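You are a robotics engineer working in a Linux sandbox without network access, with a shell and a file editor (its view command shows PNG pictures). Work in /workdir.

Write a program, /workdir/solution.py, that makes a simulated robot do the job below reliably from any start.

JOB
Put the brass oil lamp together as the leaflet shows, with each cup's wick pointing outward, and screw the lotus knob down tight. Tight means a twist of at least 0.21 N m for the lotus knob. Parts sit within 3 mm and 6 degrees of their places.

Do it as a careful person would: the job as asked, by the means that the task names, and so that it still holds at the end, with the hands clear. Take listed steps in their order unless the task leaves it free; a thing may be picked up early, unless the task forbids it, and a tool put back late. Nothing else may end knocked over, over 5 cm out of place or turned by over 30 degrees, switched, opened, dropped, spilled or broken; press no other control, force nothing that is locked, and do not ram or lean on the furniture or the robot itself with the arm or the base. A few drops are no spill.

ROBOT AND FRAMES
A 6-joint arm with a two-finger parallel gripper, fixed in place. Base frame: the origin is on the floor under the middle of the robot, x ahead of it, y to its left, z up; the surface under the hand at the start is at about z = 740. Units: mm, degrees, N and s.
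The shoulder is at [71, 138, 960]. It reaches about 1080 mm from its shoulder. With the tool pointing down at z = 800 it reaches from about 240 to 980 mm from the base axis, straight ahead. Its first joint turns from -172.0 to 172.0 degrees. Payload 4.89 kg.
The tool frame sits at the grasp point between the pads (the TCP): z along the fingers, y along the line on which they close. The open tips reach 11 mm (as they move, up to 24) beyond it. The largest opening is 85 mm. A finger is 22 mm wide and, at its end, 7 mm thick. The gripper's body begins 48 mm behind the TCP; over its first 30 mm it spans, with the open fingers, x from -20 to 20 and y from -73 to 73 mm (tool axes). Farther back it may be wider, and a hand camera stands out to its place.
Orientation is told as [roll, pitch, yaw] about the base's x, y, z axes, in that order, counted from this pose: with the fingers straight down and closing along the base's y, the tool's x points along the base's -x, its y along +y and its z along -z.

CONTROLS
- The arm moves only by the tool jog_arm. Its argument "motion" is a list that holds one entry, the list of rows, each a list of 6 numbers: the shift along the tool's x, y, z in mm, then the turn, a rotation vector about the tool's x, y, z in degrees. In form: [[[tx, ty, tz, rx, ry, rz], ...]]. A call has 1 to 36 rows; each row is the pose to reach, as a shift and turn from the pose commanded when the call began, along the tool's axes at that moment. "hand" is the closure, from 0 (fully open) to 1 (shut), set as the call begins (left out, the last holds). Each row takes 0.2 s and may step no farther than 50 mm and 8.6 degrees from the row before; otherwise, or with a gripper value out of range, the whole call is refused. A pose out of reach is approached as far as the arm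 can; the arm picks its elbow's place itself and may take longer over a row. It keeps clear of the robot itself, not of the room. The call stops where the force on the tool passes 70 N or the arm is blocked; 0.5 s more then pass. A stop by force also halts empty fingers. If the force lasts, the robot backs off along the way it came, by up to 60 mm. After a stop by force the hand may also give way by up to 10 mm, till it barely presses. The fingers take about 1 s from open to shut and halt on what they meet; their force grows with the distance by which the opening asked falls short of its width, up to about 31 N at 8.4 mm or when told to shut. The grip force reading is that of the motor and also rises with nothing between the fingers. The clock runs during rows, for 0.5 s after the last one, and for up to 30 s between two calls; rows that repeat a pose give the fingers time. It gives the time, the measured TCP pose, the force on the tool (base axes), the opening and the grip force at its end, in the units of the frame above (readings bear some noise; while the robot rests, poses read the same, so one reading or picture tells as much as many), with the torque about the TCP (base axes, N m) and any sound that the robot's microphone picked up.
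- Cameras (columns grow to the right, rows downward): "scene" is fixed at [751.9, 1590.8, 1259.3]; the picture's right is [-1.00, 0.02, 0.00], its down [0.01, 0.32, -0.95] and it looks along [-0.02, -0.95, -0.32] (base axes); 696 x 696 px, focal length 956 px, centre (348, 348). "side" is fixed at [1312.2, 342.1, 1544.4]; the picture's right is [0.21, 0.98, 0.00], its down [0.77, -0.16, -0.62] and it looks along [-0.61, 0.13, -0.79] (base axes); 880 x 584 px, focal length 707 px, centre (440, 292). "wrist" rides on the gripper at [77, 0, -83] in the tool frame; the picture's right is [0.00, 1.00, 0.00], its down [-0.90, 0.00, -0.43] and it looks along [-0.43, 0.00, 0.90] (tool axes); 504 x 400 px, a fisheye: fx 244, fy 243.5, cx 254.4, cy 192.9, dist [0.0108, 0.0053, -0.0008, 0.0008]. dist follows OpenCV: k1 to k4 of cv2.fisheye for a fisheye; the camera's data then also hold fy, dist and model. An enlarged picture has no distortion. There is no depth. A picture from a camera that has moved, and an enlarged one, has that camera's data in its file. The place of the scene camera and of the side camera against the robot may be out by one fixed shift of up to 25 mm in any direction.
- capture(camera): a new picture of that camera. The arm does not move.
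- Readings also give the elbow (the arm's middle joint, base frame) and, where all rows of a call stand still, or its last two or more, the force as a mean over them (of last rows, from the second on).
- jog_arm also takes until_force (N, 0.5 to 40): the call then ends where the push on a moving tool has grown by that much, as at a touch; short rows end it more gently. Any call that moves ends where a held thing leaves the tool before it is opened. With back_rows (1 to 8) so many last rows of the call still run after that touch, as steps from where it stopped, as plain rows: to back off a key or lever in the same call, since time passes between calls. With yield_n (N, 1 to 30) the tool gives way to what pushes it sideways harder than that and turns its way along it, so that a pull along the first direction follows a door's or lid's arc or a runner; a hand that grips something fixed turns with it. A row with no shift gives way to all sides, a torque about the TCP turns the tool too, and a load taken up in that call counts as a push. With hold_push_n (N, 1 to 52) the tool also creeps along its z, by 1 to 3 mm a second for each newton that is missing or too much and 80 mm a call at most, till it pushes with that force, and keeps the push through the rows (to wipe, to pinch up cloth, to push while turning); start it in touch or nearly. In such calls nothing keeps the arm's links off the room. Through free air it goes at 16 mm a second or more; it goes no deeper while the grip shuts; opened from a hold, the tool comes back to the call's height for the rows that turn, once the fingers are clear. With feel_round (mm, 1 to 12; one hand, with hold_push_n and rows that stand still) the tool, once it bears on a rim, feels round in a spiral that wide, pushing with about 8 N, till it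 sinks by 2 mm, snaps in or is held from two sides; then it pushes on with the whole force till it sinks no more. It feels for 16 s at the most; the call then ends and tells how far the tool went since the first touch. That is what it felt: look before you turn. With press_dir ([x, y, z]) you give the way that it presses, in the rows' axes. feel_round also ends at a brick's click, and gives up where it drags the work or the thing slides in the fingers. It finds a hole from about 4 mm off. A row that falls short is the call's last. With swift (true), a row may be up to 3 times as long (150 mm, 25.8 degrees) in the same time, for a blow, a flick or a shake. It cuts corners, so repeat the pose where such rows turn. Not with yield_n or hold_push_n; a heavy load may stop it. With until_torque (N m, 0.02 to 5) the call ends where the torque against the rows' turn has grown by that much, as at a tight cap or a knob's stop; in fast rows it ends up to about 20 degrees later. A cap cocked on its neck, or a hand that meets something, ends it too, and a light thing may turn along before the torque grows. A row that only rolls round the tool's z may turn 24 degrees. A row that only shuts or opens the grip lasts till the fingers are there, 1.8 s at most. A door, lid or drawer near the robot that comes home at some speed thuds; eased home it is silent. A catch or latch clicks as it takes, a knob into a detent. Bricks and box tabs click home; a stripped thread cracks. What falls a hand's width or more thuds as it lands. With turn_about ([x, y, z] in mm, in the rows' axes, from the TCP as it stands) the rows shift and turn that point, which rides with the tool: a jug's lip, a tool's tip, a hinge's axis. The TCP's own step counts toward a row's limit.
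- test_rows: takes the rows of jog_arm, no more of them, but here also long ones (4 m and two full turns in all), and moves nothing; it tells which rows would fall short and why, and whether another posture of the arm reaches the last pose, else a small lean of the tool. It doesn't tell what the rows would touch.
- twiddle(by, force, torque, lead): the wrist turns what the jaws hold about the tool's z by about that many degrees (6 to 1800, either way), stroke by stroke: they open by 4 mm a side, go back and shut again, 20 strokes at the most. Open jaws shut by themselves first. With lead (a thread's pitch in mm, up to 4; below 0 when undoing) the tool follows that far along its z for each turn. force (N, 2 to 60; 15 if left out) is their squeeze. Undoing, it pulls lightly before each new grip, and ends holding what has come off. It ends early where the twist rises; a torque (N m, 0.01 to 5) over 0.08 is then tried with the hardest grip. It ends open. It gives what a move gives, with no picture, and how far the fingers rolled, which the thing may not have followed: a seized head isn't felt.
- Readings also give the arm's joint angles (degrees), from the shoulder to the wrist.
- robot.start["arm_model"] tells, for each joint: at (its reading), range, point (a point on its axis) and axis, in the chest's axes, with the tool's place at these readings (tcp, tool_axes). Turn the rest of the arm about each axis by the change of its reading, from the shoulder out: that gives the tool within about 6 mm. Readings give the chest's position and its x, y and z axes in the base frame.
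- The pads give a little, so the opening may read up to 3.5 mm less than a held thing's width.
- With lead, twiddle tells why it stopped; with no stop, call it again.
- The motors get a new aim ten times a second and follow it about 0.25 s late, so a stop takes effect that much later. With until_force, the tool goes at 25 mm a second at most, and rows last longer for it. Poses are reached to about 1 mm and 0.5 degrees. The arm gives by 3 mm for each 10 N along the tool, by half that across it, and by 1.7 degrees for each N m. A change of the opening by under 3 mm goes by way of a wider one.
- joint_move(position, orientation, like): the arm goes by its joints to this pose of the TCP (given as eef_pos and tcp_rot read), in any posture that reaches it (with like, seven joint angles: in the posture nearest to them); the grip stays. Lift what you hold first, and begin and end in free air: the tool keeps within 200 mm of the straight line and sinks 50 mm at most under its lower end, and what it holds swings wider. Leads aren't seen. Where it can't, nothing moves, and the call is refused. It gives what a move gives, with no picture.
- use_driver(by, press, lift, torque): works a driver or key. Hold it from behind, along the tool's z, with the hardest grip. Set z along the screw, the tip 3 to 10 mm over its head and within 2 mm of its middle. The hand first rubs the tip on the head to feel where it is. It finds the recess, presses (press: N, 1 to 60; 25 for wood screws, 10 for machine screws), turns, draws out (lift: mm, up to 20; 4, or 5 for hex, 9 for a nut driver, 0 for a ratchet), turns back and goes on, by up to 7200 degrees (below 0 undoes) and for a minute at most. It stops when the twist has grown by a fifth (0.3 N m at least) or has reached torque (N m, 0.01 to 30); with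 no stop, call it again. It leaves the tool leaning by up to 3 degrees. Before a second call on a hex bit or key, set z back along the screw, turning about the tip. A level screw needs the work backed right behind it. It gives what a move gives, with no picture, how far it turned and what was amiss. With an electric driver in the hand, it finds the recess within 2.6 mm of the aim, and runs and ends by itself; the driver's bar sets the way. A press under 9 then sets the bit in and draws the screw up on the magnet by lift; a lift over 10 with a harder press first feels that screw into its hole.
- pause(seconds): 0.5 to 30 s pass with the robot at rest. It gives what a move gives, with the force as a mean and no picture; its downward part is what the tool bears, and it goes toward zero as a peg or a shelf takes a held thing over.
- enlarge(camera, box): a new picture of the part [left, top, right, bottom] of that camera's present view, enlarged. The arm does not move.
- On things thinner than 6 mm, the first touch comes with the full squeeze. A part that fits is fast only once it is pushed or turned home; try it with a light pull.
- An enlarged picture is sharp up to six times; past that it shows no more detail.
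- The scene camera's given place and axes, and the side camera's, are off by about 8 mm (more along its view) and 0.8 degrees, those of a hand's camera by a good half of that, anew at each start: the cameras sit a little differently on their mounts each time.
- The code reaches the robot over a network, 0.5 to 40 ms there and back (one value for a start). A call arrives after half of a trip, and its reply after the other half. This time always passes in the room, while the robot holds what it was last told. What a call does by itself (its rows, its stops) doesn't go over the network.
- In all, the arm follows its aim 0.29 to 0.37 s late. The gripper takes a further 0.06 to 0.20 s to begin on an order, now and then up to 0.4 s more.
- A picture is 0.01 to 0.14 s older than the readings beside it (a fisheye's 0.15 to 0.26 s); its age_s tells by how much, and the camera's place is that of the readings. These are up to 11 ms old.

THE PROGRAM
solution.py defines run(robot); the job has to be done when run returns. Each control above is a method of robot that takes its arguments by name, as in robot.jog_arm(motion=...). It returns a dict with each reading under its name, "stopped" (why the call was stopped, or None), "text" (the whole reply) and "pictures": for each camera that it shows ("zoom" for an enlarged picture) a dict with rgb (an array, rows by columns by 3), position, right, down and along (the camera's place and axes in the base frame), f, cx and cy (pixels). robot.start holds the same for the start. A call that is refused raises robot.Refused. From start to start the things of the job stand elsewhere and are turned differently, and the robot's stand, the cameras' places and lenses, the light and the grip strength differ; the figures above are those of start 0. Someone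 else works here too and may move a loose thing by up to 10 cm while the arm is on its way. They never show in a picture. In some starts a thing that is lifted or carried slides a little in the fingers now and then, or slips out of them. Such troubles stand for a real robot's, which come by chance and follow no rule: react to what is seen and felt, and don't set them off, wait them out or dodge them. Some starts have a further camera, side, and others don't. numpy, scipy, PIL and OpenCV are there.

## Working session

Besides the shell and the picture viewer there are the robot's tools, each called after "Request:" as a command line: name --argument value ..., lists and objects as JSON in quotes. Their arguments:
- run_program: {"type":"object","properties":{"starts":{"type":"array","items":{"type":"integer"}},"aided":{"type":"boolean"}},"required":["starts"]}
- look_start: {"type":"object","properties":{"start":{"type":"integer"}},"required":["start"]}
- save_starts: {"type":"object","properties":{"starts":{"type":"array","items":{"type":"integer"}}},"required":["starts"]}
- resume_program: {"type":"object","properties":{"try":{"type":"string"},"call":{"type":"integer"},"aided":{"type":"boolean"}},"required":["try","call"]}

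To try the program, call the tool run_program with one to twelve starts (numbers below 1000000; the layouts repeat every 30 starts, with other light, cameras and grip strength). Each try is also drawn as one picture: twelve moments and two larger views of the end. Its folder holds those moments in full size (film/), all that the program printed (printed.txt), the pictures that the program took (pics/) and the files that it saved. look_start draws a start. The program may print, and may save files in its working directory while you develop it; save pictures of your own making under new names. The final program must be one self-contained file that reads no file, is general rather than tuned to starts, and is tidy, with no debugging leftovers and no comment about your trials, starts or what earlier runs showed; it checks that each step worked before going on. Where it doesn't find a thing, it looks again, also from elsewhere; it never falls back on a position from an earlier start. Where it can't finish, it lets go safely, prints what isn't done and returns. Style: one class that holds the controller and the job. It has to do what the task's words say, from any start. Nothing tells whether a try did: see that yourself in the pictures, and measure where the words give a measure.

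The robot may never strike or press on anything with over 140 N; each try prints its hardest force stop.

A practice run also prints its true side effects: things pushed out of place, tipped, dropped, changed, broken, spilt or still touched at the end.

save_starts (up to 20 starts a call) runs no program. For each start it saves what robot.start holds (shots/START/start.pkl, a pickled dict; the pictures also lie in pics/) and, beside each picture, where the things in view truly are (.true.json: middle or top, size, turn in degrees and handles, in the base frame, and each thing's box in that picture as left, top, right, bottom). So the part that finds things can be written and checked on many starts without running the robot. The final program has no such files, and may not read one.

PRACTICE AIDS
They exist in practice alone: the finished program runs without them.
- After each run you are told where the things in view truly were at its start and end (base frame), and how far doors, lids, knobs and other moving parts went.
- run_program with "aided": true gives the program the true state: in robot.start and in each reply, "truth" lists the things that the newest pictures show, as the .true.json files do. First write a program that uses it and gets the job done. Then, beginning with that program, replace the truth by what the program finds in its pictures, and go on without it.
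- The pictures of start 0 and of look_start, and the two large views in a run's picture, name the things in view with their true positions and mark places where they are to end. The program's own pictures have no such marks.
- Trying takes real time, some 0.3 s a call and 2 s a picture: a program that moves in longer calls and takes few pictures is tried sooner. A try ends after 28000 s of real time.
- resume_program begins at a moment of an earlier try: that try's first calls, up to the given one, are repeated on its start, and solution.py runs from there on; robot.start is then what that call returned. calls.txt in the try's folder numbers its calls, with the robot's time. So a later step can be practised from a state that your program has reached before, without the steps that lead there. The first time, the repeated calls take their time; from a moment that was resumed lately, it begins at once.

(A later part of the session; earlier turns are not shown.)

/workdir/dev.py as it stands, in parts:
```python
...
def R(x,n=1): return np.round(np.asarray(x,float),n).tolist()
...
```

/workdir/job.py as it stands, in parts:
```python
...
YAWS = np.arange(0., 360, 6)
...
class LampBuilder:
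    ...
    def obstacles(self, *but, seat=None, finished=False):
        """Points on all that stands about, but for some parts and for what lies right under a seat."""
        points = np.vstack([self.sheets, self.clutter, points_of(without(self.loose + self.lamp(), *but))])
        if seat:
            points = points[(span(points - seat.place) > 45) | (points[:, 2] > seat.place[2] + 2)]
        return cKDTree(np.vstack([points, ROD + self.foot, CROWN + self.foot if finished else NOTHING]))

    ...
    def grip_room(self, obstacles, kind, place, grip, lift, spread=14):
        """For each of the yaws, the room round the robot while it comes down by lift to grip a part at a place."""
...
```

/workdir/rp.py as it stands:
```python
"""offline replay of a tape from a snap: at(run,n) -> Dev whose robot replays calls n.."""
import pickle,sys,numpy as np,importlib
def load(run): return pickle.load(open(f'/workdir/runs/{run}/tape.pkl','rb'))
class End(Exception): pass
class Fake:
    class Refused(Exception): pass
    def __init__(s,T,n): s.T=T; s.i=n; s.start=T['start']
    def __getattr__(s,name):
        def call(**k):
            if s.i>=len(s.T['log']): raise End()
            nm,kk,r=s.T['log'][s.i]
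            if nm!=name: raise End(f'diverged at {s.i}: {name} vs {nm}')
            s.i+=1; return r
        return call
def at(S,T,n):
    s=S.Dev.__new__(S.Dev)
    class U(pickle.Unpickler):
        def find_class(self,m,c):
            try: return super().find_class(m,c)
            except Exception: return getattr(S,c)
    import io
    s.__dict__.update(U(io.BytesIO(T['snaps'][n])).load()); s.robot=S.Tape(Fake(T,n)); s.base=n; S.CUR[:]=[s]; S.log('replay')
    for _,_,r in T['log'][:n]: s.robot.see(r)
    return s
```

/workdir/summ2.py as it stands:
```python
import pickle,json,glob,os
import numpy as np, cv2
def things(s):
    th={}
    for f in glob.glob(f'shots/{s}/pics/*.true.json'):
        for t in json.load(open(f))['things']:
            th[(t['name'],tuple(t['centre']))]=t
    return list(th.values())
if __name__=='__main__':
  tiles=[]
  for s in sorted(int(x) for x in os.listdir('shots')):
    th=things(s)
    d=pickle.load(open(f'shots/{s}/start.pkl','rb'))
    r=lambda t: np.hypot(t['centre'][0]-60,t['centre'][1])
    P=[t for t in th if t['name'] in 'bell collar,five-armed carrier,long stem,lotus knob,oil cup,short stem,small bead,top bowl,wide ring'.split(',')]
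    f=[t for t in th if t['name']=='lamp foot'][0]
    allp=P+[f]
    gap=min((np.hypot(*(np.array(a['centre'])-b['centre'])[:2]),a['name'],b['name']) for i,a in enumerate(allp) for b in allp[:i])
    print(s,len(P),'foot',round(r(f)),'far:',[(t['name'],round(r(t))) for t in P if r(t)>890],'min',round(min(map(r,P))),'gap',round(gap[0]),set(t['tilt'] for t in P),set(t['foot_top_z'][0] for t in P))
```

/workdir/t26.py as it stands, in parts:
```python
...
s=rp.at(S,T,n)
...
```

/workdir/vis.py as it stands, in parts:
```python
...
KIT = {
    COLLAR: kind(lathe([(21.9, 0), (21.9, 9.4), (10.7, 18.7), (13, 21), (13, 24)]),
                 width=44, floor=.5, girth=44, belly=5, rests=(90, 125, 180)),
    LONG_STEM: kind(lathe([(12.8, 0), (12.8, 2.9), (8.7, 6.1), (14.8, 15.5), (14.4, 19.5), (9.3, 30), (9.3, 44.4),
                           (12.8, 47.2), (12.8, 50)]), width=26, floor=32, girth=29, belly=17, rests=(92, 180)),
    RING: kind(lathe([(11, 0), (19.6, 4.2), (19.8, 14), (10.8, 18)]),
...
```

Request:
run_program --starts '[0,5,7,9,10,11,14,16]' --aided true

```text
start 0: the program ran to its end; ended at 1110 s after 537 calls; force stops 0; side effects: none; picture: runs/025_start0/film.png
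truly, at the start (base frame, mm): lamp foot middle [662.0, 423.0, 855.0], turned 135.0 degrees; bell collar middle [788.0, 383.0, 752.0], turned 50.0 degrees; long stem middle [846.0, 442.0, 765.0], turned 158.0 degrees; wide ring middle [661.0, 263.0, 749.0], turned -11.0 degrees; five-armed carrier middle [915.0, 317.0, 751.0], turned -132.0 degrees; short stem middle [1025.0, 357.0, 758.0], turned -47.0 degrees; top bowl middle [551.0, 334.0, 753.0], turned -21.0 degrees; small bead middle [468.0, 522.0, 747.0], turned -124.0 degrees; oil cup middle [800.0, 509.0, 754.0], turned 150.0 degrees; oil cup middle [622.0, 693.0, 754.0], turned 120.0 degrees; oil cup middle [697.0, 562.0, 754.0], turned -160.0 degrees; oil cup middle [571.0, 491.0, 754.0], turned 169.0 degrees; oil cup middle [642.0, 600.0, 754.0], turned 48.0 degrees; lotus knob middle [725.0, 495.0, 766.0], turned -125.0 degrees; leaflet middle [501.0, 149.0, 873.0], turned 134.0 degrees
truly, at the end (base frame, mm): lamp foot middle [662.0, 423.0, 855.0], turned 135.0 degrees; bell collar middle [661.0, 423.0, 782.0], turned 50.0 degrees; long stem middle [661.0, 423.0, 819.0], turned 163.0 degrees; wide ring middle [662.0, 423.0, 853.0], turned -11.0 degrees; five-armed carrier middle [657.0, 426.0, 873.0], turned -128.0 degrees; short stem middle [1025.0, 357.0, 758.0], turned -47.0 degrees; top bowl middle [753.0, 287.0, 753.0], turned -21.0 degrees; small bead middle [468.0, 522.0, 747.0], turned -124.0 degrees; oil cup middle [733.0, 420.0, 881.0], turned -2.0 degrees; oil cup middle [686.0, 488.0, 881.0], turned 71.0 degrees; oil cup middle [606.0, 465.0, 881.0], turned 142.0 degrees; oil cup middle [603.0, 383.0, 881.0], turned -145.0 degrees; oil cup middle [681.0, 354.0, 881.0], turned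 -75.0 degrees; lotus knob middle [548.0, 577.0, 766.0], turned -125.0 degrees
Trouble: the fingers met something on the way to the short stem.
Trouble: the fingers met something on the way to the short stem.
Trouble: the fingers met something on the way to the short stem.
Trouble: the fingers met something on the way to the short stem.
Not done: short stem, top bowl, small bead, lotus knob, tightening the knob
built 9 tight False calls 537

start 5: the program ran to its end; ended at 1465 s after 720 calls; force stops 0; side effects: none; picture: runs/025_start5/film.png
truly, at the start (base frame, mm): lamp foot middle [403.0, 776.0, 855.0], turned -180.0 degrees; bell collar middle [488.0, 903.0, 752.0], turned -60.0 degrees; long stem middle [548.0, 739.0, 765.0], turned -129.0 degrees; wide ring middle [325.0, 561.0, 749.0], turned -86.0 degrees; five-armed carrier middle [492.0, 607.0, 751.0], turned -166.0 degrees; short stem middle [420.0, 882.0, 758.0], turned 114.0 degrees; top bowl middle [279.0, 648.0, 753.0], turned -172.0 degrees; small bead middle [2.0, 713.0, 747.0], turned 88.0 degrees; oil cup middle [201.0, 874.0, 754.0], turned -24.0 degrees; oil cup middle [83.0, 763.0, 754.0], turned 130.0 degrees; oil cup middle [204.0, 779.0, 754.0], turned 35.0 degrees; oil cup middle [139.0, 559.0, 754.0], turned 132.0 degrees; oil cup middle [32.0, 598.0, 754.0], turned 162.0 degrees; lotus knob middle [119.0, 697.0, 766.0], turned -73.0 degrees; leaflet middle [220.0, 402.0, 873.0], turned 180.0 degrees; star die middle [-70.0, 595.0, 748.0], turned 0.0 degrees
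truly, at the end (base frame, mm): lamp foot middle [403.0, 777.0, 855.0], turned -179.0 degrees; bell collar middle [403.0, 777.0, 782.0], turned -90.0 degrees; long stem middle [403.0, 776.0, 819.0], turned -134.0 degrees; wide ring middle [404.0, 776.0, 853.0], turned -122.0 degrees; five-armed carrier middle [402.0, 782.0, 873.0], turned -169.0 degrees; short stem middle [119.0, 849.0, 758.0], turned 113.0 degrees; top bowl middle [279.0, 648.0, 753.0], turned -172.0 degrees; small bead middle [2.0, 713.0, 747.0], turned 88.0 degrees; oil cup middle [136.0, 837.0, 751.0], turned 163.0 degrees; oil cup middle [389.0, 845.0, 881.0], turned 103.0 degrees; oil cup middle [465.0, 811.0, 881.0], turned 30.0 degrees; oil cup middle [456.0, 728.0, 881.0], turned -43.0 degrees; oil cup middle [334.0, 784.0, 881.0], turned 172.0 degrees; lotus knob middle [119.0, 697.0, 766.0], turned -73.0 degrees; wooden piston middle [-80.0, 680.0, 776.0], turned 0.0 degrees; press barrel middle [-80.0, 765.0, 768.0], turned 0.0 degrees
Trouble: the fingers met something on the way to the bell collar.
Trouble: the oil cup slipped out of the fingers.
Trouble: the oil cup was not found.
Trouble: the oil cup was not found.
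Trouble: the oil cup was not found.
Trouble: the oil cup was not found.
Not done: oil cup, short stem, top bowl, small bead, lotus knob, tightening the knob
built 8 tight False calls 720

start 7: the program ran to its end; ended at 965 s after 424 calls; force stops 0; side effects: none; picture: runs/025_start7/film.png
truly, at the start (base frame, mm): lamp foot middle [299.0, 748.0, 855.0], turned -179.0 degrees; bell collar middle [164.0, 844.0, 752.0], turned 178.0 degrees; long stem middle [402.0, 832.0, 765.0], turned -83.0 degrees; wide ring middle [472.0, 755.0, 749.0], turned 68.0 degrees; five-armed carrier middle [474.0, 644.0, 751.0], turned 3.0 degrees; short stem middle [531.0, 843.0, 758.0], turned 167.0 degrees; top bowl middle [276.0, 571.0, 753.0], turned -18.0 degrees; small bead middle [395.0, 530.0, 747.0], turned -5.0 degrees; oil cup middle [214.0, 928.0, 754.0], turned -134.0 degrees; oil cup middle [49.0, 831.0, 754.0], turned 80.0 degrees; oil cup middle [336.0, 885.0, 754.0], turned 69.0 degrees; oil cup middle [-12.0, 871.0, 754.0], turned -97.0 degrees; oil cup middle [124.0, 624.0, 754.0], turned 106.0 degrees; lotus knob middle [64.0, 590.0, 766.0], turned 39.0 degrees; leaflet middle [350.0, 394.0, 873.0], turned 180.0 degrees
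truly, at the end (base frame, mm): lamp foot middle [299.0, 748.0, 855.0], turned -179.0 degrees; bell collar middle [299.0, 748.0, 782.0], turned -180.0 degrees; long stem middle [299.0, 748.0, 819.0], turned -83.0 degrees; wide ring middle [299.0, 749.0, 853.0], turned 67.0 degrees; five-armed carrier middle [297.0, 743.0, 873.0], turned -17.0 degrees; short stem middle [298.0, 748.0, 902.0], turned 167.0 degrees; top bowl middle [299.0, 749.0, 933.0], turned -17.0 degrees; small bead middle [298.0, 748.0, 953.0], turned -5.0 degrees; oil cup middle [355.0, 791.0, 881.0], turned 37.0 degrees; oil cup middle [229.0, 748.0, 881.0], turned -179.0 degrees; oil cup middle [356.0, 709.0, 881.0], turned -35.0 degrees; oil cup middle [279.0, 682.0, 881.0], turned -106.0 degrees; oil cup middle [276.0, 816.0, 881.0], turned 108.0 degrees; lotus knob middle [299.0, 748.0, 986.0], turned 18.0 degrees; leaflet middle [350.0, 394.0, 873.0], turned 180.0 degrees; wooden piston middle [-80.0, 680.0, 776.0], turned 0.0 degrees
The lamp is built and its knob is tight.
built 13 tight True calls 424

start 9: the program ran to its end; ended at 1077 s after 489 calls; force stops 0; side effects: none; picture: runs/025_start9/film.png
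truly, at the start (base frame, mm): lamp foot middle [300.0, 705.0, 855.0], turned -180.0 degrees; bell collar middle [259.0, 850.0, 752.0], turned -91.0 degrees; long stem middle [487.0, 736.0, 765.0], turned -5.0 degrees; wide ring middle [420.0, 783.0, 749.0], turned -83.0 degrees; five-armed carrier middle [481.0, 563.0, 751.0], turned 171.0 degrees; short stem middle [470.0, 841.0, 758.0], turned -155.0 degrees; top bowl middle [328.0, 528.0, 753.0], turned -46.0 degrees; small bead middle [186.0, 647.0, 747.0], turned -43.0 degrees; oil cup middle [25.0, 638.0, 754.0], turned 111.0 degrees; oil cup middle [36.0, 772.0, 754.0], turned -120.0 degrees; oil cup middle [47.0, 493.0, 754.0], turned 46.0 degrees; oil cup middle [193.0, 805.0, 754.0], turned 88.0 degrees; oil cup middle [204.0, 530.0, 754.0], turned -45.0 degrees; lotus knob middle [121.0, 760.0, 766.0], turned -36.0 degrees; star die middle [-70.0, 545.0, 748.0], turned 0.0 degrees; leaflet middle [334.0, 341.0, 873.0], turned 175.0 degrees
truly, at the end (base frame, mm): lamp foot middle [300.0, 705.0, 855.0], turned -180.0 degrees; bell collar middle [300.0, 705.0, 782.0], turned -90.0 degrees; long stem middle [300.0, 705.0, 819.0], turned -6.0 degrees; wide ring middle [301.0, 705.0, 853.0], turned -77.0 degrees; five-armed carrier middle [299.0, 711.0, 873.0], turned -164.0 degrees; short stem middle [301.0, 705.0, 902.0], turned -154.0 degrees; top bowl middle [301.0, 705.0, 933.0], turned -40.0 degrees; small bead middle [301.0, 705.0, 953.0], turned -42.0 degrees; oil cup middle [230.0, 708.0, 881.0], turned 177.0 degrees; oil cup middle [281.0, 773.0, 881.0], turned 106.0 degrees; oil cup middle [356.0, 661.0, 881.0], turned -38.0 degrees; oil cup middle [276.0, 639.0, 881.0], turned -111.0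 degrees; oil cup middle [359.0, 744.0, 881.0], turned 34.0 degrees; lotus knob middle [300.0, 705.0, 986.0], turned -162.0 degrees; leaflet middle [334.0, 341.0, 873.0], turned 175.0 degrees; wooden piston middle [-80.0, 630.0, 776.0], turned 0.0 degrees
Trouble: the fingers did not close on the five-armed carrier.
The lamp is built and its knob is tight.
built 13 tight True calls 489

start 10: the program ran to its end; ended at 1066 s after 507 calls; force stops 0; side effects: none; picture: runs/025_start10/film.png
truly, at the start (base frame, mm): lamp foot middle [339.0, 698.0, 855.0], turned 173.0 degrees; bell collar middle [476.0, 859.0, 752.0], turned 0.0 degrees; long stem middle [552.0, 817.0, 765.0], turned 37.0 degrees; wide ring middle [392.0, 833.0, 749.0], turned 69.0 degrees; five-armed carrier middle [530.0, 592.0, 751.0], turned 83.0 degrees; short stem middle [582.0, 742.0, 758.0], turned -46.0 degrees; top bowl middle [352.0, 545.0, 753.0], turned 60.0 degrees; small bead middle [93.0, 544.0, 747.0], turned 48.0 degrees; oil cup middle [196.0, 806.0, 754.0], turned 142.0 degrees; oil cup middle [487.0, 746.0, 754.0], turned -133.0 degrees; oil cup middle [155.0, 591.0, 754.0], turned -116.0 degrees; oil cup middle [281.0, 845.0, 754.0], turned 22.0 degrees; oil cup middle [153.0, 672.0, 754.0], turned 58.0 degrees; lotus knob middle [235.0, 589.0, 766.0], turned -57.0 degrees; leaflet middle [358.0, 353.0, 873.0], turned 173.0 degrees
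truly, at the end (base frame, mm): lamp foot middle [339.0, 697.0, 855.0], turned 173.0 degrees; bell collar middle [340.0, 698.0, 782.0], turned -26.0 degrees; long stem middle [340.0, 697.0, 819.0], turned 31.0 degrees; wide ring middle [339.0, 697.0, 853.0], turned 77.0 degrees; five-armed carrier middle [345.0, 699.0, 873.0], turned 114.0 degrees; short stem middle [339.0, 698.0, 902.0], turned -38.0 degrees; top bowl middle [339.0, 697.0, 933.0], turned 64.0 degrees; small bead middle [340.0, 697.0, 953.0], turned 49.0 degrees; oil cup middle [387.0, 645.0, 881.0], turned -48.0 degrees; oil cup middle [404.0, 726.0, 881.0], turned 25.0 degrees; oil cup middle [270.0, 711.0, 881.0], turned 168.0 degrees; oil cup middle [304.0, 635.0, 881.0], turned -120.0 degrees; oil cup middle [333.0, 767.0, 881.0], turned 95.0 degrees; lotus knob middle [339.0, 697.0, 986.0], turned -78.0 degrees; leaflet middle [358.0, 353.0, 873.0], turned 173.0 degrees; wooden piston middle [-30.0, 630.0, 776.0], turned 0.0 degrees
Trouble: the fingers did not close on the long stem.
The lamp is built and its knob is tight.
built 13 tight True calls 507

start 11: the program ran to its end; ended at 1285 s after 646 calls; force stops 0; side effects: none; picture: runs/025_start11/film.png
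truly, at the start (base frame, mm): lamp foot middle [247.0, 676.0, 855.0], turned 155.0 degrees; bell collar middle [429.0, 783.0, 752.0], turned 114.0 degrees; long stem middle [356.0, 848.0, 765.0], turned -15.0 degrees; wide ring middle [497.0, 861.0, 749.0], turned -58.0 degrees; five-armed carrier middle [474.0, 569.0, 751.0], turned 56.0 degrees; short stem middle [364.0, 743.0, 758.0], turned 98.0 degrees; top bowl middle [307.0, 511.0, 753.0], turned -123.0 degrees; small bead middle [102.0, 638.0, 747.0], turned 27.0 degrees; oil cup middle [303.0, 829.0, 754.0], turned 91.0 degrees; oil cup middle [57.0, 523.0, 754.0], turned -94.0 degrees; oil cup middle [94.0, 798.0, 754.0], turned -10.0 degrees; oil cup middle [-36.0, 503.0, 754.0], turned -3.0 degrees; oil cup middle [120.0, 737.0, 754.0], turned 3.0 degrees; lotus knob middle [22.0, 822.0, 766.0], turned 140.0 degrees; leaflet middle [243.0, 332.0, 873.0], turned 178.0 degrees
truly, at the end (base frame, mm): lamp foot middle [247.0, 676.0, 855.0], turned 155.0 degrees; bell collar middle [248.0, 676.0, 782.0], turned 111.0 degrees; long stem middle [247.0, 676.0, 819.0], turned -16.0 degrees; wide ring middle [247.0, 676.0, 853.0], turned -57.0 degrees; five-armed carrier middle [252.0, 672.0, 873.0], turned 61.0 degrees; short stem middle [364.0, 743.0, 758.0], turned 98.0 degrees; top bowl middle [307.0, 511.0, 753.0], turned -123.0 degrees; small bead middle [102.0, 638.0, 747.0], turned 27.0 degrees; oil cup middle [177.0, 666.0, 881.0], turned -173.0 degrees; oil cup middle [217.0, 739.0, 881.0], turned 115.0 degrees; oil cup middle [309.0, 641.0, 881.0], turned -29.0 degrees; oil cup middle [-67.0, 441.0, 754.0], turned -8.0 degrees; oil cup middle [299.0, 724.0, 881.0], turned 44.0 degrees; lotus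 knob middle [22.0, 822.0, 766.0], turned 140.0 degrees; brass die middle [-140.0, 805.0, 748.0], turned 0.0 degrees; press barrel middle [-130.0, 715.0, 768.0], turned 0.0 degrees
Trouble: the oil cup is not where it was.
Trouble: the oil cup was not found.
Trouble: the oil cup was not found.
Trouble: the oil cup was not found.
Trouble: the oil cup was not found.
Not done: oil cup, short stem, top bowl, small bead, lotus knob, tightening the knob
built 8 tight False calls 646

start 14: the program ran to its end; ended at 1125 s after 469 calls; force stops 0; side effects: none; picture: runs/025_start14/film.png
truly, at the start (base frame, mm): lamp foot middle [690.0, 414.0, 855.0], turned -148.0 degrees; bell collar middle [985.0, 331.0, 752.0], turned -141.0 degrees; long stem middle [904.0, 223.0, 765.0], turned 52.0 degrees; wide ring middle [871.0, 398.0, 749.0], turned 77.0 degrees; five-armed carrier middle [763.0, 127.0, 751.0], turned 31.0 degrees; short stem middle [891.0, 301.0, 758.0], turned -50.0 degrees; top bowl middle [624.0, 198.0, 753.0], turned -142.0 degrees; small bead middle [731.0, 541.0, 747.0], turned -119.0 degrees; oil cup middle [822.0, 304.0, 754.0], turned -141.0 degrees; oil cup middle [532.0, 423.0, 754.0], turned 48.0 degrees; oil cup middle [598.0, 519.0, 754.0], turned -141.0 degrees; oil cup middle [783.0, 499.0, 754.0], turned 15.0 degrees; oil cup middle [547.0, 601.0, 754.0], turned 121.0 degrees; lotus knob middle [504.0, 272.0, 766.0], turned 53.0 degrees; wooden piston middle [389.0, 573.0, 776.0], turned -45.0 degrees; star die middle [336.0, 506.0, 748.0], turned -45.0 degrees
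truly, at the end (base frame, mm): lamp foot middle [690.0, 414.0, 855.0], turned -148.0 degrees; bell collar middle [689.0, 415.0, 782.0], turned -140.0 degrees; long stem middle [689.0, 415.0, 819.0], turned 52.0 degrees; wide ring middle [690.0, 415.0, 853.0], turned 83.0 degrees; five-armed carrier middle [691.0, 408.0, 873.0], turned 15.0 degrees; short stem middle [690.0, 415.0, 902.0], turned -50.0 degrees; top bowl middle [690.0, 415.0, 933.0], turned -142.0 degrees; small bead middle [690.0, 414.0, 953.0], turned -118.0 degrees; oil cup middle [635.0, 459.0, 881.0], turned 142.0 degrees; oil cup middle [707.0, 346.0, 881.0], turned -75.0 degrees; oil cup middle [630.0, 377.0, 881.0], turned -147.0 degrees; oil cup middle [760.0, 410.0, 881.0], turned -3.0 degrees; oil cup middle [715.0, 479.0, 881.0], turned 69.0 degrees; lotus knob middle [690.0, 414.0, 986.0], turned 31.0 degrees; press barrel middle [449.0, 633.0, 768.0], turned -45.0 degrees; wooden piston middle [389.0, 573.0, 776.0], turned -45.0 degrees
The lamp is built and its knob is tight.
built 13 tight True calls 469

start 16: the program ran to its end; ended at 1015 s after 504 calls; force stops 0; side effects: none; picture: runs/025_start16/film.png
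truly, at the start (base frame, mm): lamp foot middle [269.0, 805.0, 855.0], turned 91.0 degrees; bell collar middle [385.0, 729.0, 752.0], turned 138.0 degrees; long stem middle [486.0, 831.0, 765.0], turned -135.0 degrees; wide ring middle [219.0, 697.0, 749.0], turned 146.0 degrees; five-armed carrier middle [507.0, 654.0, 751.0], turned -179.0 degrees; short stem middle [549.0, 910.0, 758.0], turned -124.0 degrees; top bowl middle [345.0, 626.0, 753.0], turned 113.0 degrees; small bead middle [390.0, 799.0, 747.0], turned -72.0 degrees; oil cup middle [221.0, 599.0, 754.0], turned -97.0 degrees; oil cup middle [59.0, 775.0, 754.0], turned 65.0 degrees; oil cup middle [129.0, 734.0, 754.0], turned 101.0 degrees; oil cup middle [380.0, 891.0, 754.0], turned -163.0 degrees; oil cup middle [126.0, 628.0, 754.0], turned -180.0 degrees; lotus knob middle [53.0, 611.0, 766.0], turned -30.0 degrees; star die middle [-70.0, 595.0, 748.0], turned 0.0 degrees; wooden piston middle [-80.0, 680.0, 776.0], turned 0.0 degrees
truly, at the end (base frame, mm): lamp foot middle [269.0, 805.0, 855.0], turned 91.0 degrees; bell collar middle [268.0, 806.0, 782.0], turned 138.0 degrees; long stem middle [269.0, 806.0, 819.0], turned -134.0 degrees; wide ring middle [269.0, 806.0, 853.0], turned 164.0 degrees; five-armed carrier middle [266.0, 811.0, 873.0], turned -157.0 degrees; short stem middle [549.0, 910.0, 758.0], turned -124.0 degrees; top bowl middle [345.0, 626.0, 753.0], turned 113.0 degrees; small bead middle [390.0, 799.0, 747.0], turned -72.0 degrees; oil cup middle [252.0, 737.0, 881.0], turned -104.0 degrees; oil cup middle [322.0, 851.0, 881.0], turned 41.0 degrees; oil cup middle [241.0, 870.0, 881.0], turned 112.0 degrees; oil cup middle [198.0, 800.0, 881.0], turned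 -176.0 degrees; oil cup middle [328.0, 769.0, 881.0], turned -31.0 degrees; lotus knob middle [53.0, 611.0, 766.0], turned -30.0 degrees; press barrel middle [-80.0, 765.0, 768.0], turned 0.0 degrees; leaflet middle [306.0, 412.0, 873.0], turned -180.0 degrees
Trouble: there is no room to take the short stem.
Trouble: there is no room to take the short stem.
Trouble: there is no room to take the short stem.
Trouble: there is no room to take the short stem.
Not done: short stem, top bowl, small bead, lotus knob, tightening the knob
built 9 tight False calls 504
```

```bash
cd /workdir; cp solution.py old/sol_025.py
L(){ grep -v -E "put miss|enter miss|\] (rod|pegs|put) " runs/$1/log.txt | cut -c1-260; }; L 025_start0 | tail -22; echo; L 025_start16 | tail -12
```

```text
[285 615s] seen [-0.47, -0.35, 0.0] 0.67 dyaw 0.0 grip 35.8 [-0.1, 0.3, 0.2]
[302 660s] take oil cup [578.0, 489.0, 740.0] room 1.0 tilt 28.0 yaw -24.0 
[306 673s] seen [-0.4, 0.29, 0.0] 0.65 dyaw 1.0 grip 34.7 [-0.7, 0.0, 0.2]
[333 716s] orbit 0.0 -3.3 True -3.2 [-0.7, 0.5, -0.3] [0.0, 0.0, -0.01]
[342 721s] take short stem [1026.0, 357.0, 740.0] room -0.49 tilt 42.0 yaw 18.0 
[346 738s] seen [-1.28, 0.09, 0.0] 0.95 dyaw 0.0 grip 37.6 [0.1, 0.3, 0.9]
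[347 741s] TROUBLE [((9, 'the fingers met something on the way to the short stem'), 1)] stopped in row 5: the arm was blocked (upper arm on something outside); the commanded pose is now the measured one
[349 745s] stock begins foot[-0.3,0.5,0.0]m0.53
[401 835s] stock 8 missing []
[409 848s] take short stem [1026.0, 357.0, 740.0] room -0.47 tilt 42.0 yaw 18.0 
[412 866s] seen [-0.94, 0.1, 0.0] 0.95 dyaw 0.0 grip 37.6 [0.5, 0.3, -0.5]
[414 871s] TROUBLE [((9, 'the fingers met something on the way to the short stem'), 2)] stopped in row 3: the arm was blocked (upper arm on something outside); the commanded pose is now the measured one
[416 874s] stock begins foot[-0.0,0.3,0.0]m0.52
[464 958s] stock 8 missing []
[471 964s] take short stem [1026.0, 357.0, 740.0] room -0.48 tilt 42.0 yaw 18.0 
[474 983s] seen [-0.86, 0.18, 0.0] 0.95 dyaw 0.0 grip 37.6 [-0.6, -0.6, 0.3]
[476 988s] TROUBLE [((9, 'the fingers met something on the way to the short stem'), 3)] stopped in row 4: the arm was blocked (upper arm on something outside); the commanded pose is now the measured one
[478 992s] stock begins foot[0.0,0.5,0.0]m0.48
[522 1073s] stock 7 missing []
[530 1082s] take short stem [1026.0, 357.0, 740.0] room -0.48 tilt 42.0 yaw 18.0 
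[533 1101s] seen [-0.46, 0.37, 0.0] 0.94 dyaw 0.0 grip 37.6 [0.1, -0.1, 0.0]
[535 1107s] TROUBLE [((9, 'the fingers met something on the way to the short stem'), 4)] stopped in row 4: the arm was blocked (upper arm on something outside); the commanded pose is now the measured one

[302 625s] take oil cup [221.0, 605.0, 740.0] room 1.0 tilt -0.0 yaw -96.0 
[305 637s] seen [0.49, -0.18, 0.0] 0.61 dyaw -0.0 grip 35.5 [-0.3, -0.6, 0.1]
[330 673s] TROUBLE [((9, 'there is no room to take the short stem'), 1)] None
[331 685s] stock begins foot[-0.3,0.1,0.0]m0.61
[381 772s] stock 7 missing []
[389 782s] TROUBLE [((9, 'there is no room to take the short stem'), 2)] None
[390 791s] stock begins foot[-0.1,0.2,0.0]m0.54
[441 886s] stock 6 missing []
[448 893s] TROUBLE [((9, 'there is no room to take the short stem'), 3)] None
[449 905s] stock begins foot[-0.1,0.2,0.0]m0.54
[496 995s] stock 6 missing []
[503 1002s] TROUBLE [((9, 'there is no room to take the short stem'), 4)] None
```

```bash
cd /workdir; L(){ grep -v -E "put miss|enter miss|\] (rod|pegs|put|seen) " runs/$1/log.txt | cut -c1-200; }; L 025_start5 | head -12;  L 025_start5 | tail -42 | head -24; echo; L 025_start11 | tail -28 | head -16
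```

```text
[0 0s] start
[71 122s] stock begins foot[-0.2,-0.1,0.0]m0.83
[130 202s] stock 17 missing []
[130 202s] take bell collar [489.0, 903.0, 740.0] room 0.09 tilt 42.0 yaw 84.0 
[136 246s] TROUBLE [((0, 'the fingers met something on the way to the bell collar'), 1)] stopped in row 4: the arm was blocked (upper arm on something outside); the commanded pose is now the measured 
[138 250s] stock begins foot[-0.0,0.1,0.0]m0.84
[197 323s] stock 17 missing []
[197 323s] take bell collar [489.0, 903.0, 740.0] room 0.09 tilt 42.0 yaw 84.0 
[217 397s] take long stem [548.0, 739.0, 740.0] room 1.0 tilt 36.0 yaw 18.0 
[236 436s] take wide ring [325.0, 561.0, 740.0] room 1.0 tilt -28.0 yaw 12.0 
[254 475s] take short stem [420.0, 882.0, 740.0] room 1.0 tilt 20.0 yaw 36.0 
[269 508s] take five-armed carrier [494.0, 601.0, 740.0] room 1.0 tilt 20.0 yaw -12.0 
[138 250s] stock begins foot[-0.0,0.1,0.0]m0.84
[197 323s] stock 17 missing []
[197 323s] take bell collar [489.0, 903.0, 740.0] room 0.09 tilt 42.0 yaw 84.0 
[217 397s] take long stem [548.0, 739.0, 740.0] room 1.0 tilt 36.0 yaw 18.0 
[236 436s] take wide ring [325.0, 561.0, 740.0] room 1.0 tilt -28.0 yaw 12.0 
[254 475s] take short stem [420.0, 882.0, 740.0] room 1.0 tilt 20.0 yaw 36.0 
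[269 508s] take five-armed carrier [494.0, 601.0, 740.0] room 1.0 tilt 20.0 yaw -12.0 
[294 557s] take oil cup [87.0, 758.0, 740.0] room 1.0 tilt 6.0 yaw -228.0 
[310 589s] take oil cup [199.0, 775.0, 740.0] room 1.0 tilt 6.0 yaw 36.0 
[330 635s] take oil cup [39.0, 596.0, 740.0] room 1.0 tilt -0.0 yaw -198.0 
[345 663s] take oil cup [195.0, 877.0, 740.0] room 1.0 tilt -0.0 yaw -204.0 
[351 675s] TROUBLE [((0, 'the fingers met something on the way to the bell collar'), 1), ((7, 'the oil cup slipped out of the fingers'), 1)] None
[354 680s] stock begins foot[-0.4,0.1,0.0]m0.65
[414 793s] tumbled oil cup 4 [147.9, 846.0, 750.3] tilt 69.0 m 0.51 ([136.0, 837.0, 751.0], 69)
[414 793s] tumbled short stem 4 [119.4, 848.9, 740.1] tilt 0.0 m 0.64 ([119.0, 849.0, 758.0], 0)
[428 825s] tumbled oil cup 4 [-80.2, 679.7, 764.5] tilt 166.0 m 0.13 ([31.0, 597.0, 816.0], 0)
[441 859s] tumbled oil cup 4 [-77.1, 847.5, 769.1] tilt 168.0 m 0.17 ([83.0, 763.0, 813.0], 0)
[451 882s] tumbled oil cup 4 [-75.3, 765.6, 750.2] tilt 86.0 m 0.1 ([83.0, 763.0, 813.0], 0)
[451 882s] stock 8 missing ['oil cup']
[451 882s] take oil cup [143.0, 554.0, 740.0] room 1.0 tilt 6.0 yaw -48.0 
[470 921s] TROUBLE [((0, 'the fingers met something on the way to the bell collar'), 1), ((7, 'the oil cup slipped out of the fingers'), 1), ((8, 'the oil cup was not found'), 1)] None
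[471 924s] stock begins foot[0.0,-0.2,0.0]m0.63
[529 1034s] tumbled oil cup 4 [-143.6, 670.6, 762.1] tilt 71.0 m 0.02 ([31.0, 597.0, 816.0], 0)
[539 1065s] tumbled oil cup 4 [-87.5, 677.0, 743.4] tilt 39.0 m 0.14 ([31.0, 597.0, 816.0], 0)

[210 392s] stock begins foot[0.2,0.2,0.0]m0.63
[277 506s] tumbled oil cup 4 [-130.8, 629.9, 764.1] tilt 167.0 m 0.21 ([-36.0, 503.0, 754.0], 0)
[287 528s] tumbled oil cup 4 [-131.7, 714.4, 757.6] tilt 160.0 m 0.22 ([-36.0, 503.0, 754.0], 0)
[299 559s] tumbled oil cup 4 [-140.4, 805.7, 745.4] tilt 38.0 m 0.2 ([94.0, 798.0, 754.0], 0)
[299 559s] stock 11 missing ['oil cup']
[299 559s] take oil cup [114.0, 736.0, 740.0] room 1.0 tilt -0.0 yaw 6.0 
[320 601s] take oil cup [57.0, 529.0, 740.0] room 1.0 tilt -0.0 yaw 84.0 
[340 645s] take oil cup [87.0, 799.0, 740.0] room 1.0 tilt 6.0 yaw -12.0 
[361 694s] take oil cup [304.0, 823.0, 740.0] room 0.99 tilt 6.0 yaw -60.0 
[383 741s] TROUBLE [((4, 'the oil cup is not where it was'), 1), ((8, 'the oil cup was not found'), 1)] None
[384 744s] stock begins foot[-0.0,-0.1,0.0]m0.54
[447 855s] tumbled oil cup 4 [-130.5, 630.0, 764.4] tilt 170.0 m 0.2 ([-36.0, 503.0, 754.0], 0)
[459 877s] tumbled oil cup 4 [-159.0, 726.3, 754.2] tilt 89.0 m 0.1 ([-36.0, 503.0, 754.0], 0)
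[471 906s] tumbled oil cup 4 [-141.1, 805.8, 747.2] tilt 44.0 m 0.18 ([94.0, 797.0, 812.0], 0)
[471 906s] stock 7 missing ['oil cup']
[471 906s] TROUBLE [((4, 'the oil cup is not where it was'), 1), ((8, 'the oil cup was not found'), 2)] None
```

```bash
cd /workdir; python3 - <<'E'
import rp,solution as S,numpy as np
for run,n,name in (('025_start0',342,'short stem'),('025_start16',None,'short stem'),('025_start5',130,'bell collar')):
    T=rp.load(run); n=n or max(k for k in T['snaps'] if k<=330); s=rp.at(S,T,n)
    part=[p for p in s.loose if p.name==name][0]; ob=s.obstacles(part); k=S.KIT[name]
    print(run,n,S.R(part.place))
    for t in (36,42,48,54,-36,-42,-48,-54,-60,-66,-72):
        o=[]
        for fs in (False,True):
            r=s.grip_room(ob,k,part.place,(t,fs),k.height-k.floor+45); o+=[round(r.max(),2),S.YAWS[r.argmax()]]
        print(t,o)
E
python3 t26.py 025_start16 $(python3 -c "
import rp;print(max(k for k in rp.load('025_start16')['snaps'] if k<=330))") "short stem" | tail -6
```

```text
025_start0 342 [1026.3, 356.7, 739.7]
36 [np.float64(-1.38), np.float64(18.0), np.float64(-0.78), np.float64(18.0)]
42 [np.float64(-0.96), np.float64(18.0), np.float64(-0.49), np.float64(18.0)]
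48 [np.float64(-0.93), np.float64(18.0), np.float64(-0.56), np.float64(18.0)]
54 [np.float64(-1.17), np.float64(18.0), np.float64(-0.91), np.float64(12.0)]
-36 [np.float64(-1.54), np.float64(210.0), np.float64(-1.12), np.float64(210.0)]
-42 [np.float64(-1.18), np.float64(210.0), np.float64(-0.81), np.float64(210.0)]
-48 [np.float64(-1.18), np.float64(210.0), np.float64(-0.9), np.float64(210.0)]
-54 [np.float64(-1.49), np.float64(210.0), np.float64(-1.26), np.float64(210.0)]
-60 [np.float64(-2.43), np.float64(216.0), np.float64(-2.21), np.float64(216.0)]
-66 [np.float64(-3.57), np.float64(216.0), np.float64(-3.32), np.float64(216.0)]
-72 [np.float64(-4.26), np.float64(222.0), np.float64(-4.19), np.float64(222.0)]
025_start16 330 [549.7, 910.5, 739.8]
36 [np.float64(-2.11), np.float64(60.0), np.float64(-1.51), np.float64(60.0)]
42 [np.float64(-1.68), np.float64(54.0), np.float64(-1.15), np.float64(60.0)]
48 [np.float64(-1.61), np.float64(54.0), np.float64(-1.2), np.float64(60.0)]
54 [np.float64(-1.81), np.float64(54.0), np.float64(-1.56), np.float64(54.0)]
-36 [np.float64(-2.39), np.float64(252.0), np.float64(-1.91), np.float64(252.0)]
-42 [np.float64(-1.94), np.float64(252.0), np.float64(-1.52), np.float64(252.0)]
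-48 [np.float64(-1.91), np.float64(252.0), np.float64(-1.58), np.float64(252.0)]
-54 [np.float64(-2.23), np.float64(252.0), np.float64(-2.04), np.float64(252.0)]
-60 [np.float64(-3.14), np.float64(258.0), np.float64(-2.99), np.float64(258.0)]
-66 [np.float64(-3.77), np.float64(258.0), np.float64(-3.62), np.float64(210.0)]
-72 [np.float64(-5.07), np.float64(276.0), np.float64(-3.71), np.float64(282.0)]
025_start5 130 [489.2, 902.8, 739.8]
36 [np.float64(-0.0), np.float64(84.0), np.float64(0.31), np.float64(84.0)]
42 [np.float64(0.09), np.float64(84.0), np.float64(0.16), np.float64(84.0)]
48 [np.float64(-0.38), np.float64(84.0), np.float64(-0.32), np.float64(84.0)]
54 [np.float64(-1.14), np.float64(84.0), np.float64(-1.15), np.float64(84.0)]
-36 [np.float64(-0.0), np.float64(264.0), np.float64(0.56), np.float64(264.0)]
-42 [np.float64(0.09), np.float64(264.0), np.float64(0.49), np.float64(264.0)]
-48 [np.float64(-0.34), np.float64(252.0), np.float64(-0.08), np.float64(258.0)]
-54 [np.float64(-0.74), np.float64(258.0), np.float64(-0.72), np.float64(258.0)]
-60 [np.float64(-1.69), np.float64(258.0), np.float64(-1.42), np.float64(258.0)]
-66 [np.float64(-2.73), np.float64(264.0), np.float64(-2.45), np.float64(264.0)]
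-72 [np.float64(-4.93), np.float64(204.0), np.float64(-4.93), np.float64(204.0)]
-1.1466351922589524 1.0 [-8.6, -14.8, 46.3]
bend [38.20097217]
sheets -17.2 16 46 [198.0, 413.0, 1061.0] [199.0, 372.0, 1005.0]
clutter 26.8 46 46 [570.0, 900.0, 777.0] [578.0, 921.0, 756.0]
loose 73.8 141 46 [479.0, 788.0, 801.0] [402.0, 800.0, 751.0]
lamp 30.5 37 46 [415.0, 696.0, 899.0] [349.0, 756.0, 891.0]
```

View /workdir/v/a.png

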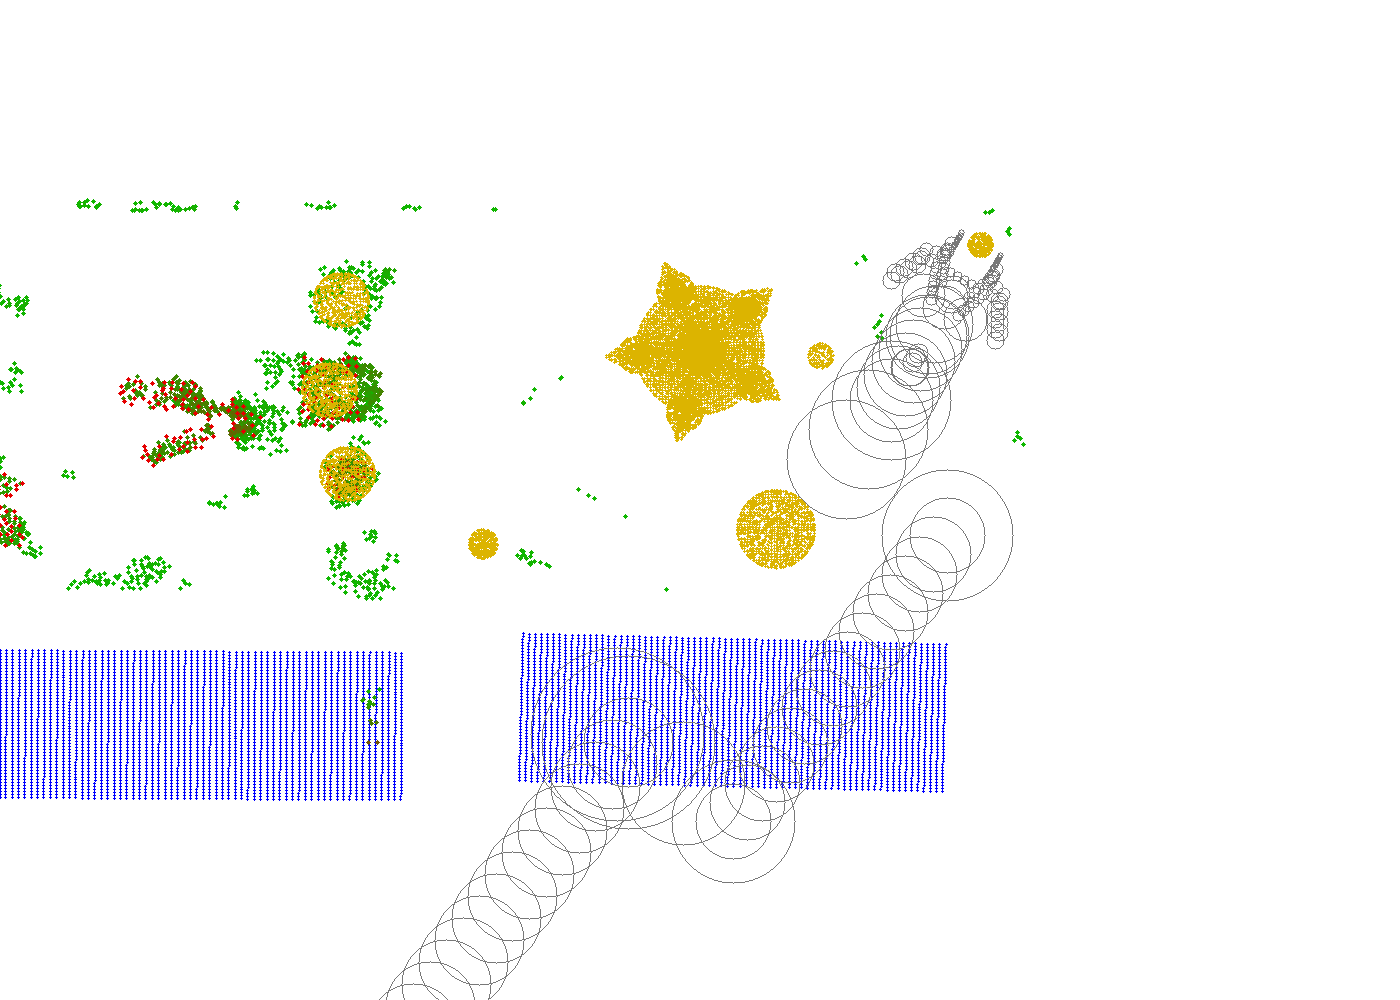

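```bash
cd /workdir
ls shots | tr '\n' ' '; cat harness.py; python3 - <<'E'
import json,glob
for s in range(30):
    L={}
    for f in glob.glob(f'shots/*/**/*.true.json',recursive=True):
        if int(f.split('/')[1])%30!=s: continue
        d=json.load(open(f)); d=d if isinstance(d,list) else d.get('things',d)
        for t in d:
            if t['name'] in('leaflet','lamp foot'): L[t['name'],tuple(t['centre'][:2])]=t['yaw']
    print(s,L)
E
```

```text
0 1 10 11 12 13 14 15 16 17 19 2 20 21 22 23 24 25 26 27 28 29 3 4 48 5 6 7 8 9 """plans whole jobs offline with the true layouts"""
import time
from replay import *
from summ2 import things
def sheet(t,foot):
    n=heading(t['yaw']+90); c=np.array(t['centre'])
    if (foot-c)@n<0: n=-n
    a,h=np.meshgrid(np.linspace(-210,210,70),np.linspace(0,265,50)); a=a.reshape(-1,1); h=h.reshape(-1,1)
    return c*[1,1,0]+a*heading(t['yaw'])+(740+h)*UP+n*(-52+(265-h)/np.tan(np.radians(61)))
class Sim(LampBuilder):
    def __init__(s,st):
        th=things(st); s.foot=origin([t for t in th if t['name']=='lamp foot'][0])
        s.sheets=np.vstack([NOTHING]+[sheet(t,s.foot) for t in th if t['name']=='leaflet'])
        s.clutter=np.vstack([NOTHING]+[np.vstack([circle(t['size'][0]/2,z,24) for z in np.arange(745,t['foot_top_z'][1]+1,5)])+np.array(t['centre'])*[1,1,0] for t in th if t['name'] not in KIT and t['name'] not in('leaflet','lamp foot')])
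        s.loose=[thing(t['name'],turn((t['yaw']-90*(t['name']==CARRIER))*UP),origin(t)) for t in th if t['name'] in KIT]
        s.built=[]; s.held=None; s.emptied=[]; s.troubles=Counter(); s.tight=False; s.level=None; s.out=[]; s.low=9
        s.p=s.overhead(s.foot,0); s.state={'gripper_width':85}
    def pose(s): return s.p
    def go(s,p,a,rest=0,hand=None):
        if hand is not None: s.state['gripper_width']=85*(1-hand)
        pl,ax=leg(s.p,(p,a),mm=10,degrees=3)
        if sys._getframe(1).f_code.co_name=='travel':
            r=s.room(s.obstacles(),pl,ax,s.body(),0).min()
            if r<.8: s.out.append(f'(path {r:.1f})')
        s.p=(p,a)
    def take(s,way):
        if way.room<.95: s.out.append(f'{way.part.name} r{span(way.part.place-SHOULDER):.0f} room {way.room:.2f} t{-np.degrees(np.arcsin(way.axes[2,0])):.0f}')
        s.approach(way); part=way.part; s.p=(part.place+way.offset,way.axes); s.state['gripper_width']=way.width; tcp,tool=s.p
        s.held=thing(part.name,tool.T@part.axes,(part.place-tcp)@tool); s.held.width=way.width
        s.loose=without(s.loose,part); s.emptied.append(part.place); s.withdraw()
    def put(s,seat,axes):
        s.travel(*s.holding(seat.place+(max(seat.depth,10)+25)*UP,axes))
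        if seat.depth: s.built.append(thing(s.held.name,axes,seat.place))
        else: s.out.append(f'aside {s.held.name} {span(seat.place-s.emptied[-1]):.0f}')
        s.held=None; s.state['gripper_width']+=11
    def check_rod(s): s.travel(*s.overhead(s.foot,60))
    def check_pegs(s): s.travel(*s.overhead(s.foot,150,tilt=-6,back=-68,height=310))
    def set_wicks(s,l):
        r=min(s.plan([c]).room for c in s.cups())
        if r<.7: s.out.append(f'twist room {r:.1f}')
    def tighten(s):
        knob=s.built[-1]; knob.place=knob.place+4*UP; t=s.knob_grips(); w=s.plan([knob],grips=t); s.approach(w); s.tight=True
        if t[0][0] or w.room<1: s.out.append(f'knob tilt {t} {w.room:.1f}')
if __name__=='__main__':
  for st in map(int,sys.argv[1:]):
    s=Sim(st); t0=time.time()
    try: s.assemble()
    except Trouble as e: s.out.append('TROUBLE '+str(e))
    print(st,f'r{span(s.foot-SHOULDER):.0f} {time.time()-t0:.0f}s','; '.join(s.out),flush=True)
0 {('lamp foot', (662.0, 423.0)): 135.0, ('leaflet', (501.0, 149.0)): 134.0}
1 {('lamp foot', (101.0, 806.0)): 176.0, ('leaflet', (-310.0, 406.0)): -180.0}
2 {('lamp foot', (316.0, 813.0)): 176.0}
3 {('lamp foot', (193.0, 773.0)): -42.0, ('leaflet', (161.0, 362.0)): 178.0}
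4 {('lamp foot', (252.0, 767.0)): -175.0, ('leaflet', (-310.0, 406.0)): 180.0}
5 {('lamp foot', (403.0, 776.0)): -180.0, ('leaflet', (220.0, 402.0)): 180.0}
6 {('lamp foot', (619.0, -171.0)): -27.0}
7 {('lamp foot', (299.0, 748.0)): -179.0, ('leaflet', (350.0, 394.0)): 180.0}
8 {('lamp foot', (615.0, 470.0)): -39.0}
9 {('lamp foot', (300.0, 705.0)): -180.0, ('leaflet', (334.0, 341.0)): 175.0}
10 {('lamp foot', (339.0, 698.0)): 173.0, ('leaflet', (358.0, 353.0)): 173.0}
11 {('lamp foot', (247.0, 676.0)): 155.0, ('leaflet', (243.0, 332.0)): 178.0}
12 {('lamp foot', (351.0, 677.0)): -168.0, ('leaflet', (400.0, 351.0)): -175.0}
13 {('lamp foot', (357.0, 722.0)): -179.0}
14 {('lamp foot', (690.0, 414.0)): -148.0}
15 {('lamp foot', (686.0, -271.0)): -177.0, ('leaflet', (356.0, 310.0)): 90.0}
16 {('lamp foot', (269.0, 805.0)): 91.0}
17 {('lamp foot', (773.0, 520.0)): -127.0, ('leaflet', (419.0, 218.0)): 134.0}
18 {('lamp foot', (679.0, 348.0)): -121.0, ('leaflet', (389.0, 160.0)): 139.0}
19 {('lamp foot', (653.0, 378.0)): 175.0, ('leaflet', (455.0, 100.0)): 130.0}
20 {('lamp foot', (214.0, 725.0)): -173.0, ('leaflet', (203.0, 332.0)): 179.0}
21 {('lamp foot', (539.0, -502.0)): 136.0}
22 {('lamp foot', (799.0, 86.0)): 44.0}
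23 {('lamp foot', (690.0, -189.0)): 85.0, ('leaflet', (329.0, -209.0)): 87.0}
24 {('lamp foot', (721.0, 453.0)): 144.0, ('leaflet', (68.0, 577.0)): 135.0}
25 {('lamp foot', (348.0, 688.0)): -161.0, ('leaflet', (265.0, 342.0)): -179.0}
26 {('lamp foot', (768.0, 428.0)): 52.0, ('leaflet', (396.0, 151.0)): 136.0}
27 {('lamp foot', (244.0, 763.0)): -87.0, ('leaflet', (-310.0, 406.0)): 180.0}
28 {('lamp foot', (366.0, 673.0)): 90.0, ('leaflet', (325.0, 324.0)): -178.0}
29 {('lamp foot', (219.0, 749.0)): -172.0, ('leaflet', (226.0, 397.0)): 175.0}
```

```bash
cd /workdir; cat > leaf.py <<'E'
import json,glob,pickle,re,numpy as np
L={s:{} for s in range(30)}
def add(s,ts):
    for t in ts or []:
        if t['name']=='leaflet' and not any(np.hypot(*(np.array(k)-t['centre'][:2]))<100 for k in L[s%30]): L[s%30][tuple(t['centre'][:2])]=t
for f in glob.glob('shots/*/**/*.true.json',recursive=True):
    d=json.load(open(f)); add(int(f.split('/')[1]),d if isinstance(d,list) else d.get('things',d))
for f in sorted(glob.glob('runs/*/pics/*.true.json')):
    d=json.load(open(f)); add(int(re.search(r'start(\d+)',f)[1]),d if isinstance(d,list) else d.get('things',d))
for f in sorted(glob.glob('runs/*/tape.pkl')):
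    s=int(re.search(r'start(\d+)',f)[1])
    if len(L[s%30])>=2: continue
    try: d=pickle.load(open(f,'rb'))
    except Exception as e: continue
    for x in d['log']: add(s,x[2].get('truth'))
for f in sorted(glob.glob('runs/007*/data.pkl')):
    s=int(re.search(r'start(\d+)',f)[1])
    for p in pickle.load(open(f,'rb'))['pics']: add(s,p['truth'])
pickle.dump({s:list(v.values()) for s,v in L.items()},open('leaflets.pkl','wb'))
for s in L: print(s,[(k,t['yaw']) for k,t in L[s].items()])
E
python3 leaf.py; du -sh runs; df -h /workdir | tail -1
```

```text
0 [((501.0, 149.0), 134.0)]
1 [((-310.0, 406.0), -180.0), ((156.0, 399.0), 174.0)]
2 [((-260.0, 356.0), 180.0), ((272.0, 336.0), 176.0)]
3 [((161.0, 362.0), 178.0)]
4 [((-310.0, 406.0), 180.0), ((257.0, 415.0), 179.0)]
5 [((220.0, 402.0), 180.0)]
6 [((335.0, -214.0), 91.0)]
7 [((350.0, 394.0), 180.0)]
8 [((452.0, 85.0), 134.0), ((33.0, 542.0), 135.0)]
9 [((334.0, 341.0), 175.0)]
10 [((358.0, 353.0), 173.0)]
11 [((243.0, 332.0), 178.0)]
12 [((400.0, 351.0), -175.0)]
13 [((403.0, 351.0), -178.0)]
14 [((435.0, 123.0), 135.0)]
15 [((356.0, 310.0), 90.0), ((332.0, -231.0), 87.0)]
16 [((307.0, 421.0), 178.0)]
17 [((419.0, 218.0), 134.0)]
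18 [((389.0, 160.0), 139.0)]
19 [((455.0, 100.0), 130.0)]
20 [((203.0, 332.0), 179.0)]
21 [((785.0, -697.0), -136.0)]
22 [((1000.0, -208.0), -134.0)]
23 [((329.0, -209.0), 87.0)]
24 [((68.0, 577.0), 135.0)]
25 [((265.0, 342.0), -179.0)]
26 [((396.0, 151.0), 136.0)]
27 [((-310.0, 406.0), 180.0)]
28 [((325.0, 324.0), -178.0)]
29 [((226.0, 397.0), 175.0)]
7.1G	runs
/dev/vda        252G   11G   72G  13% /
```

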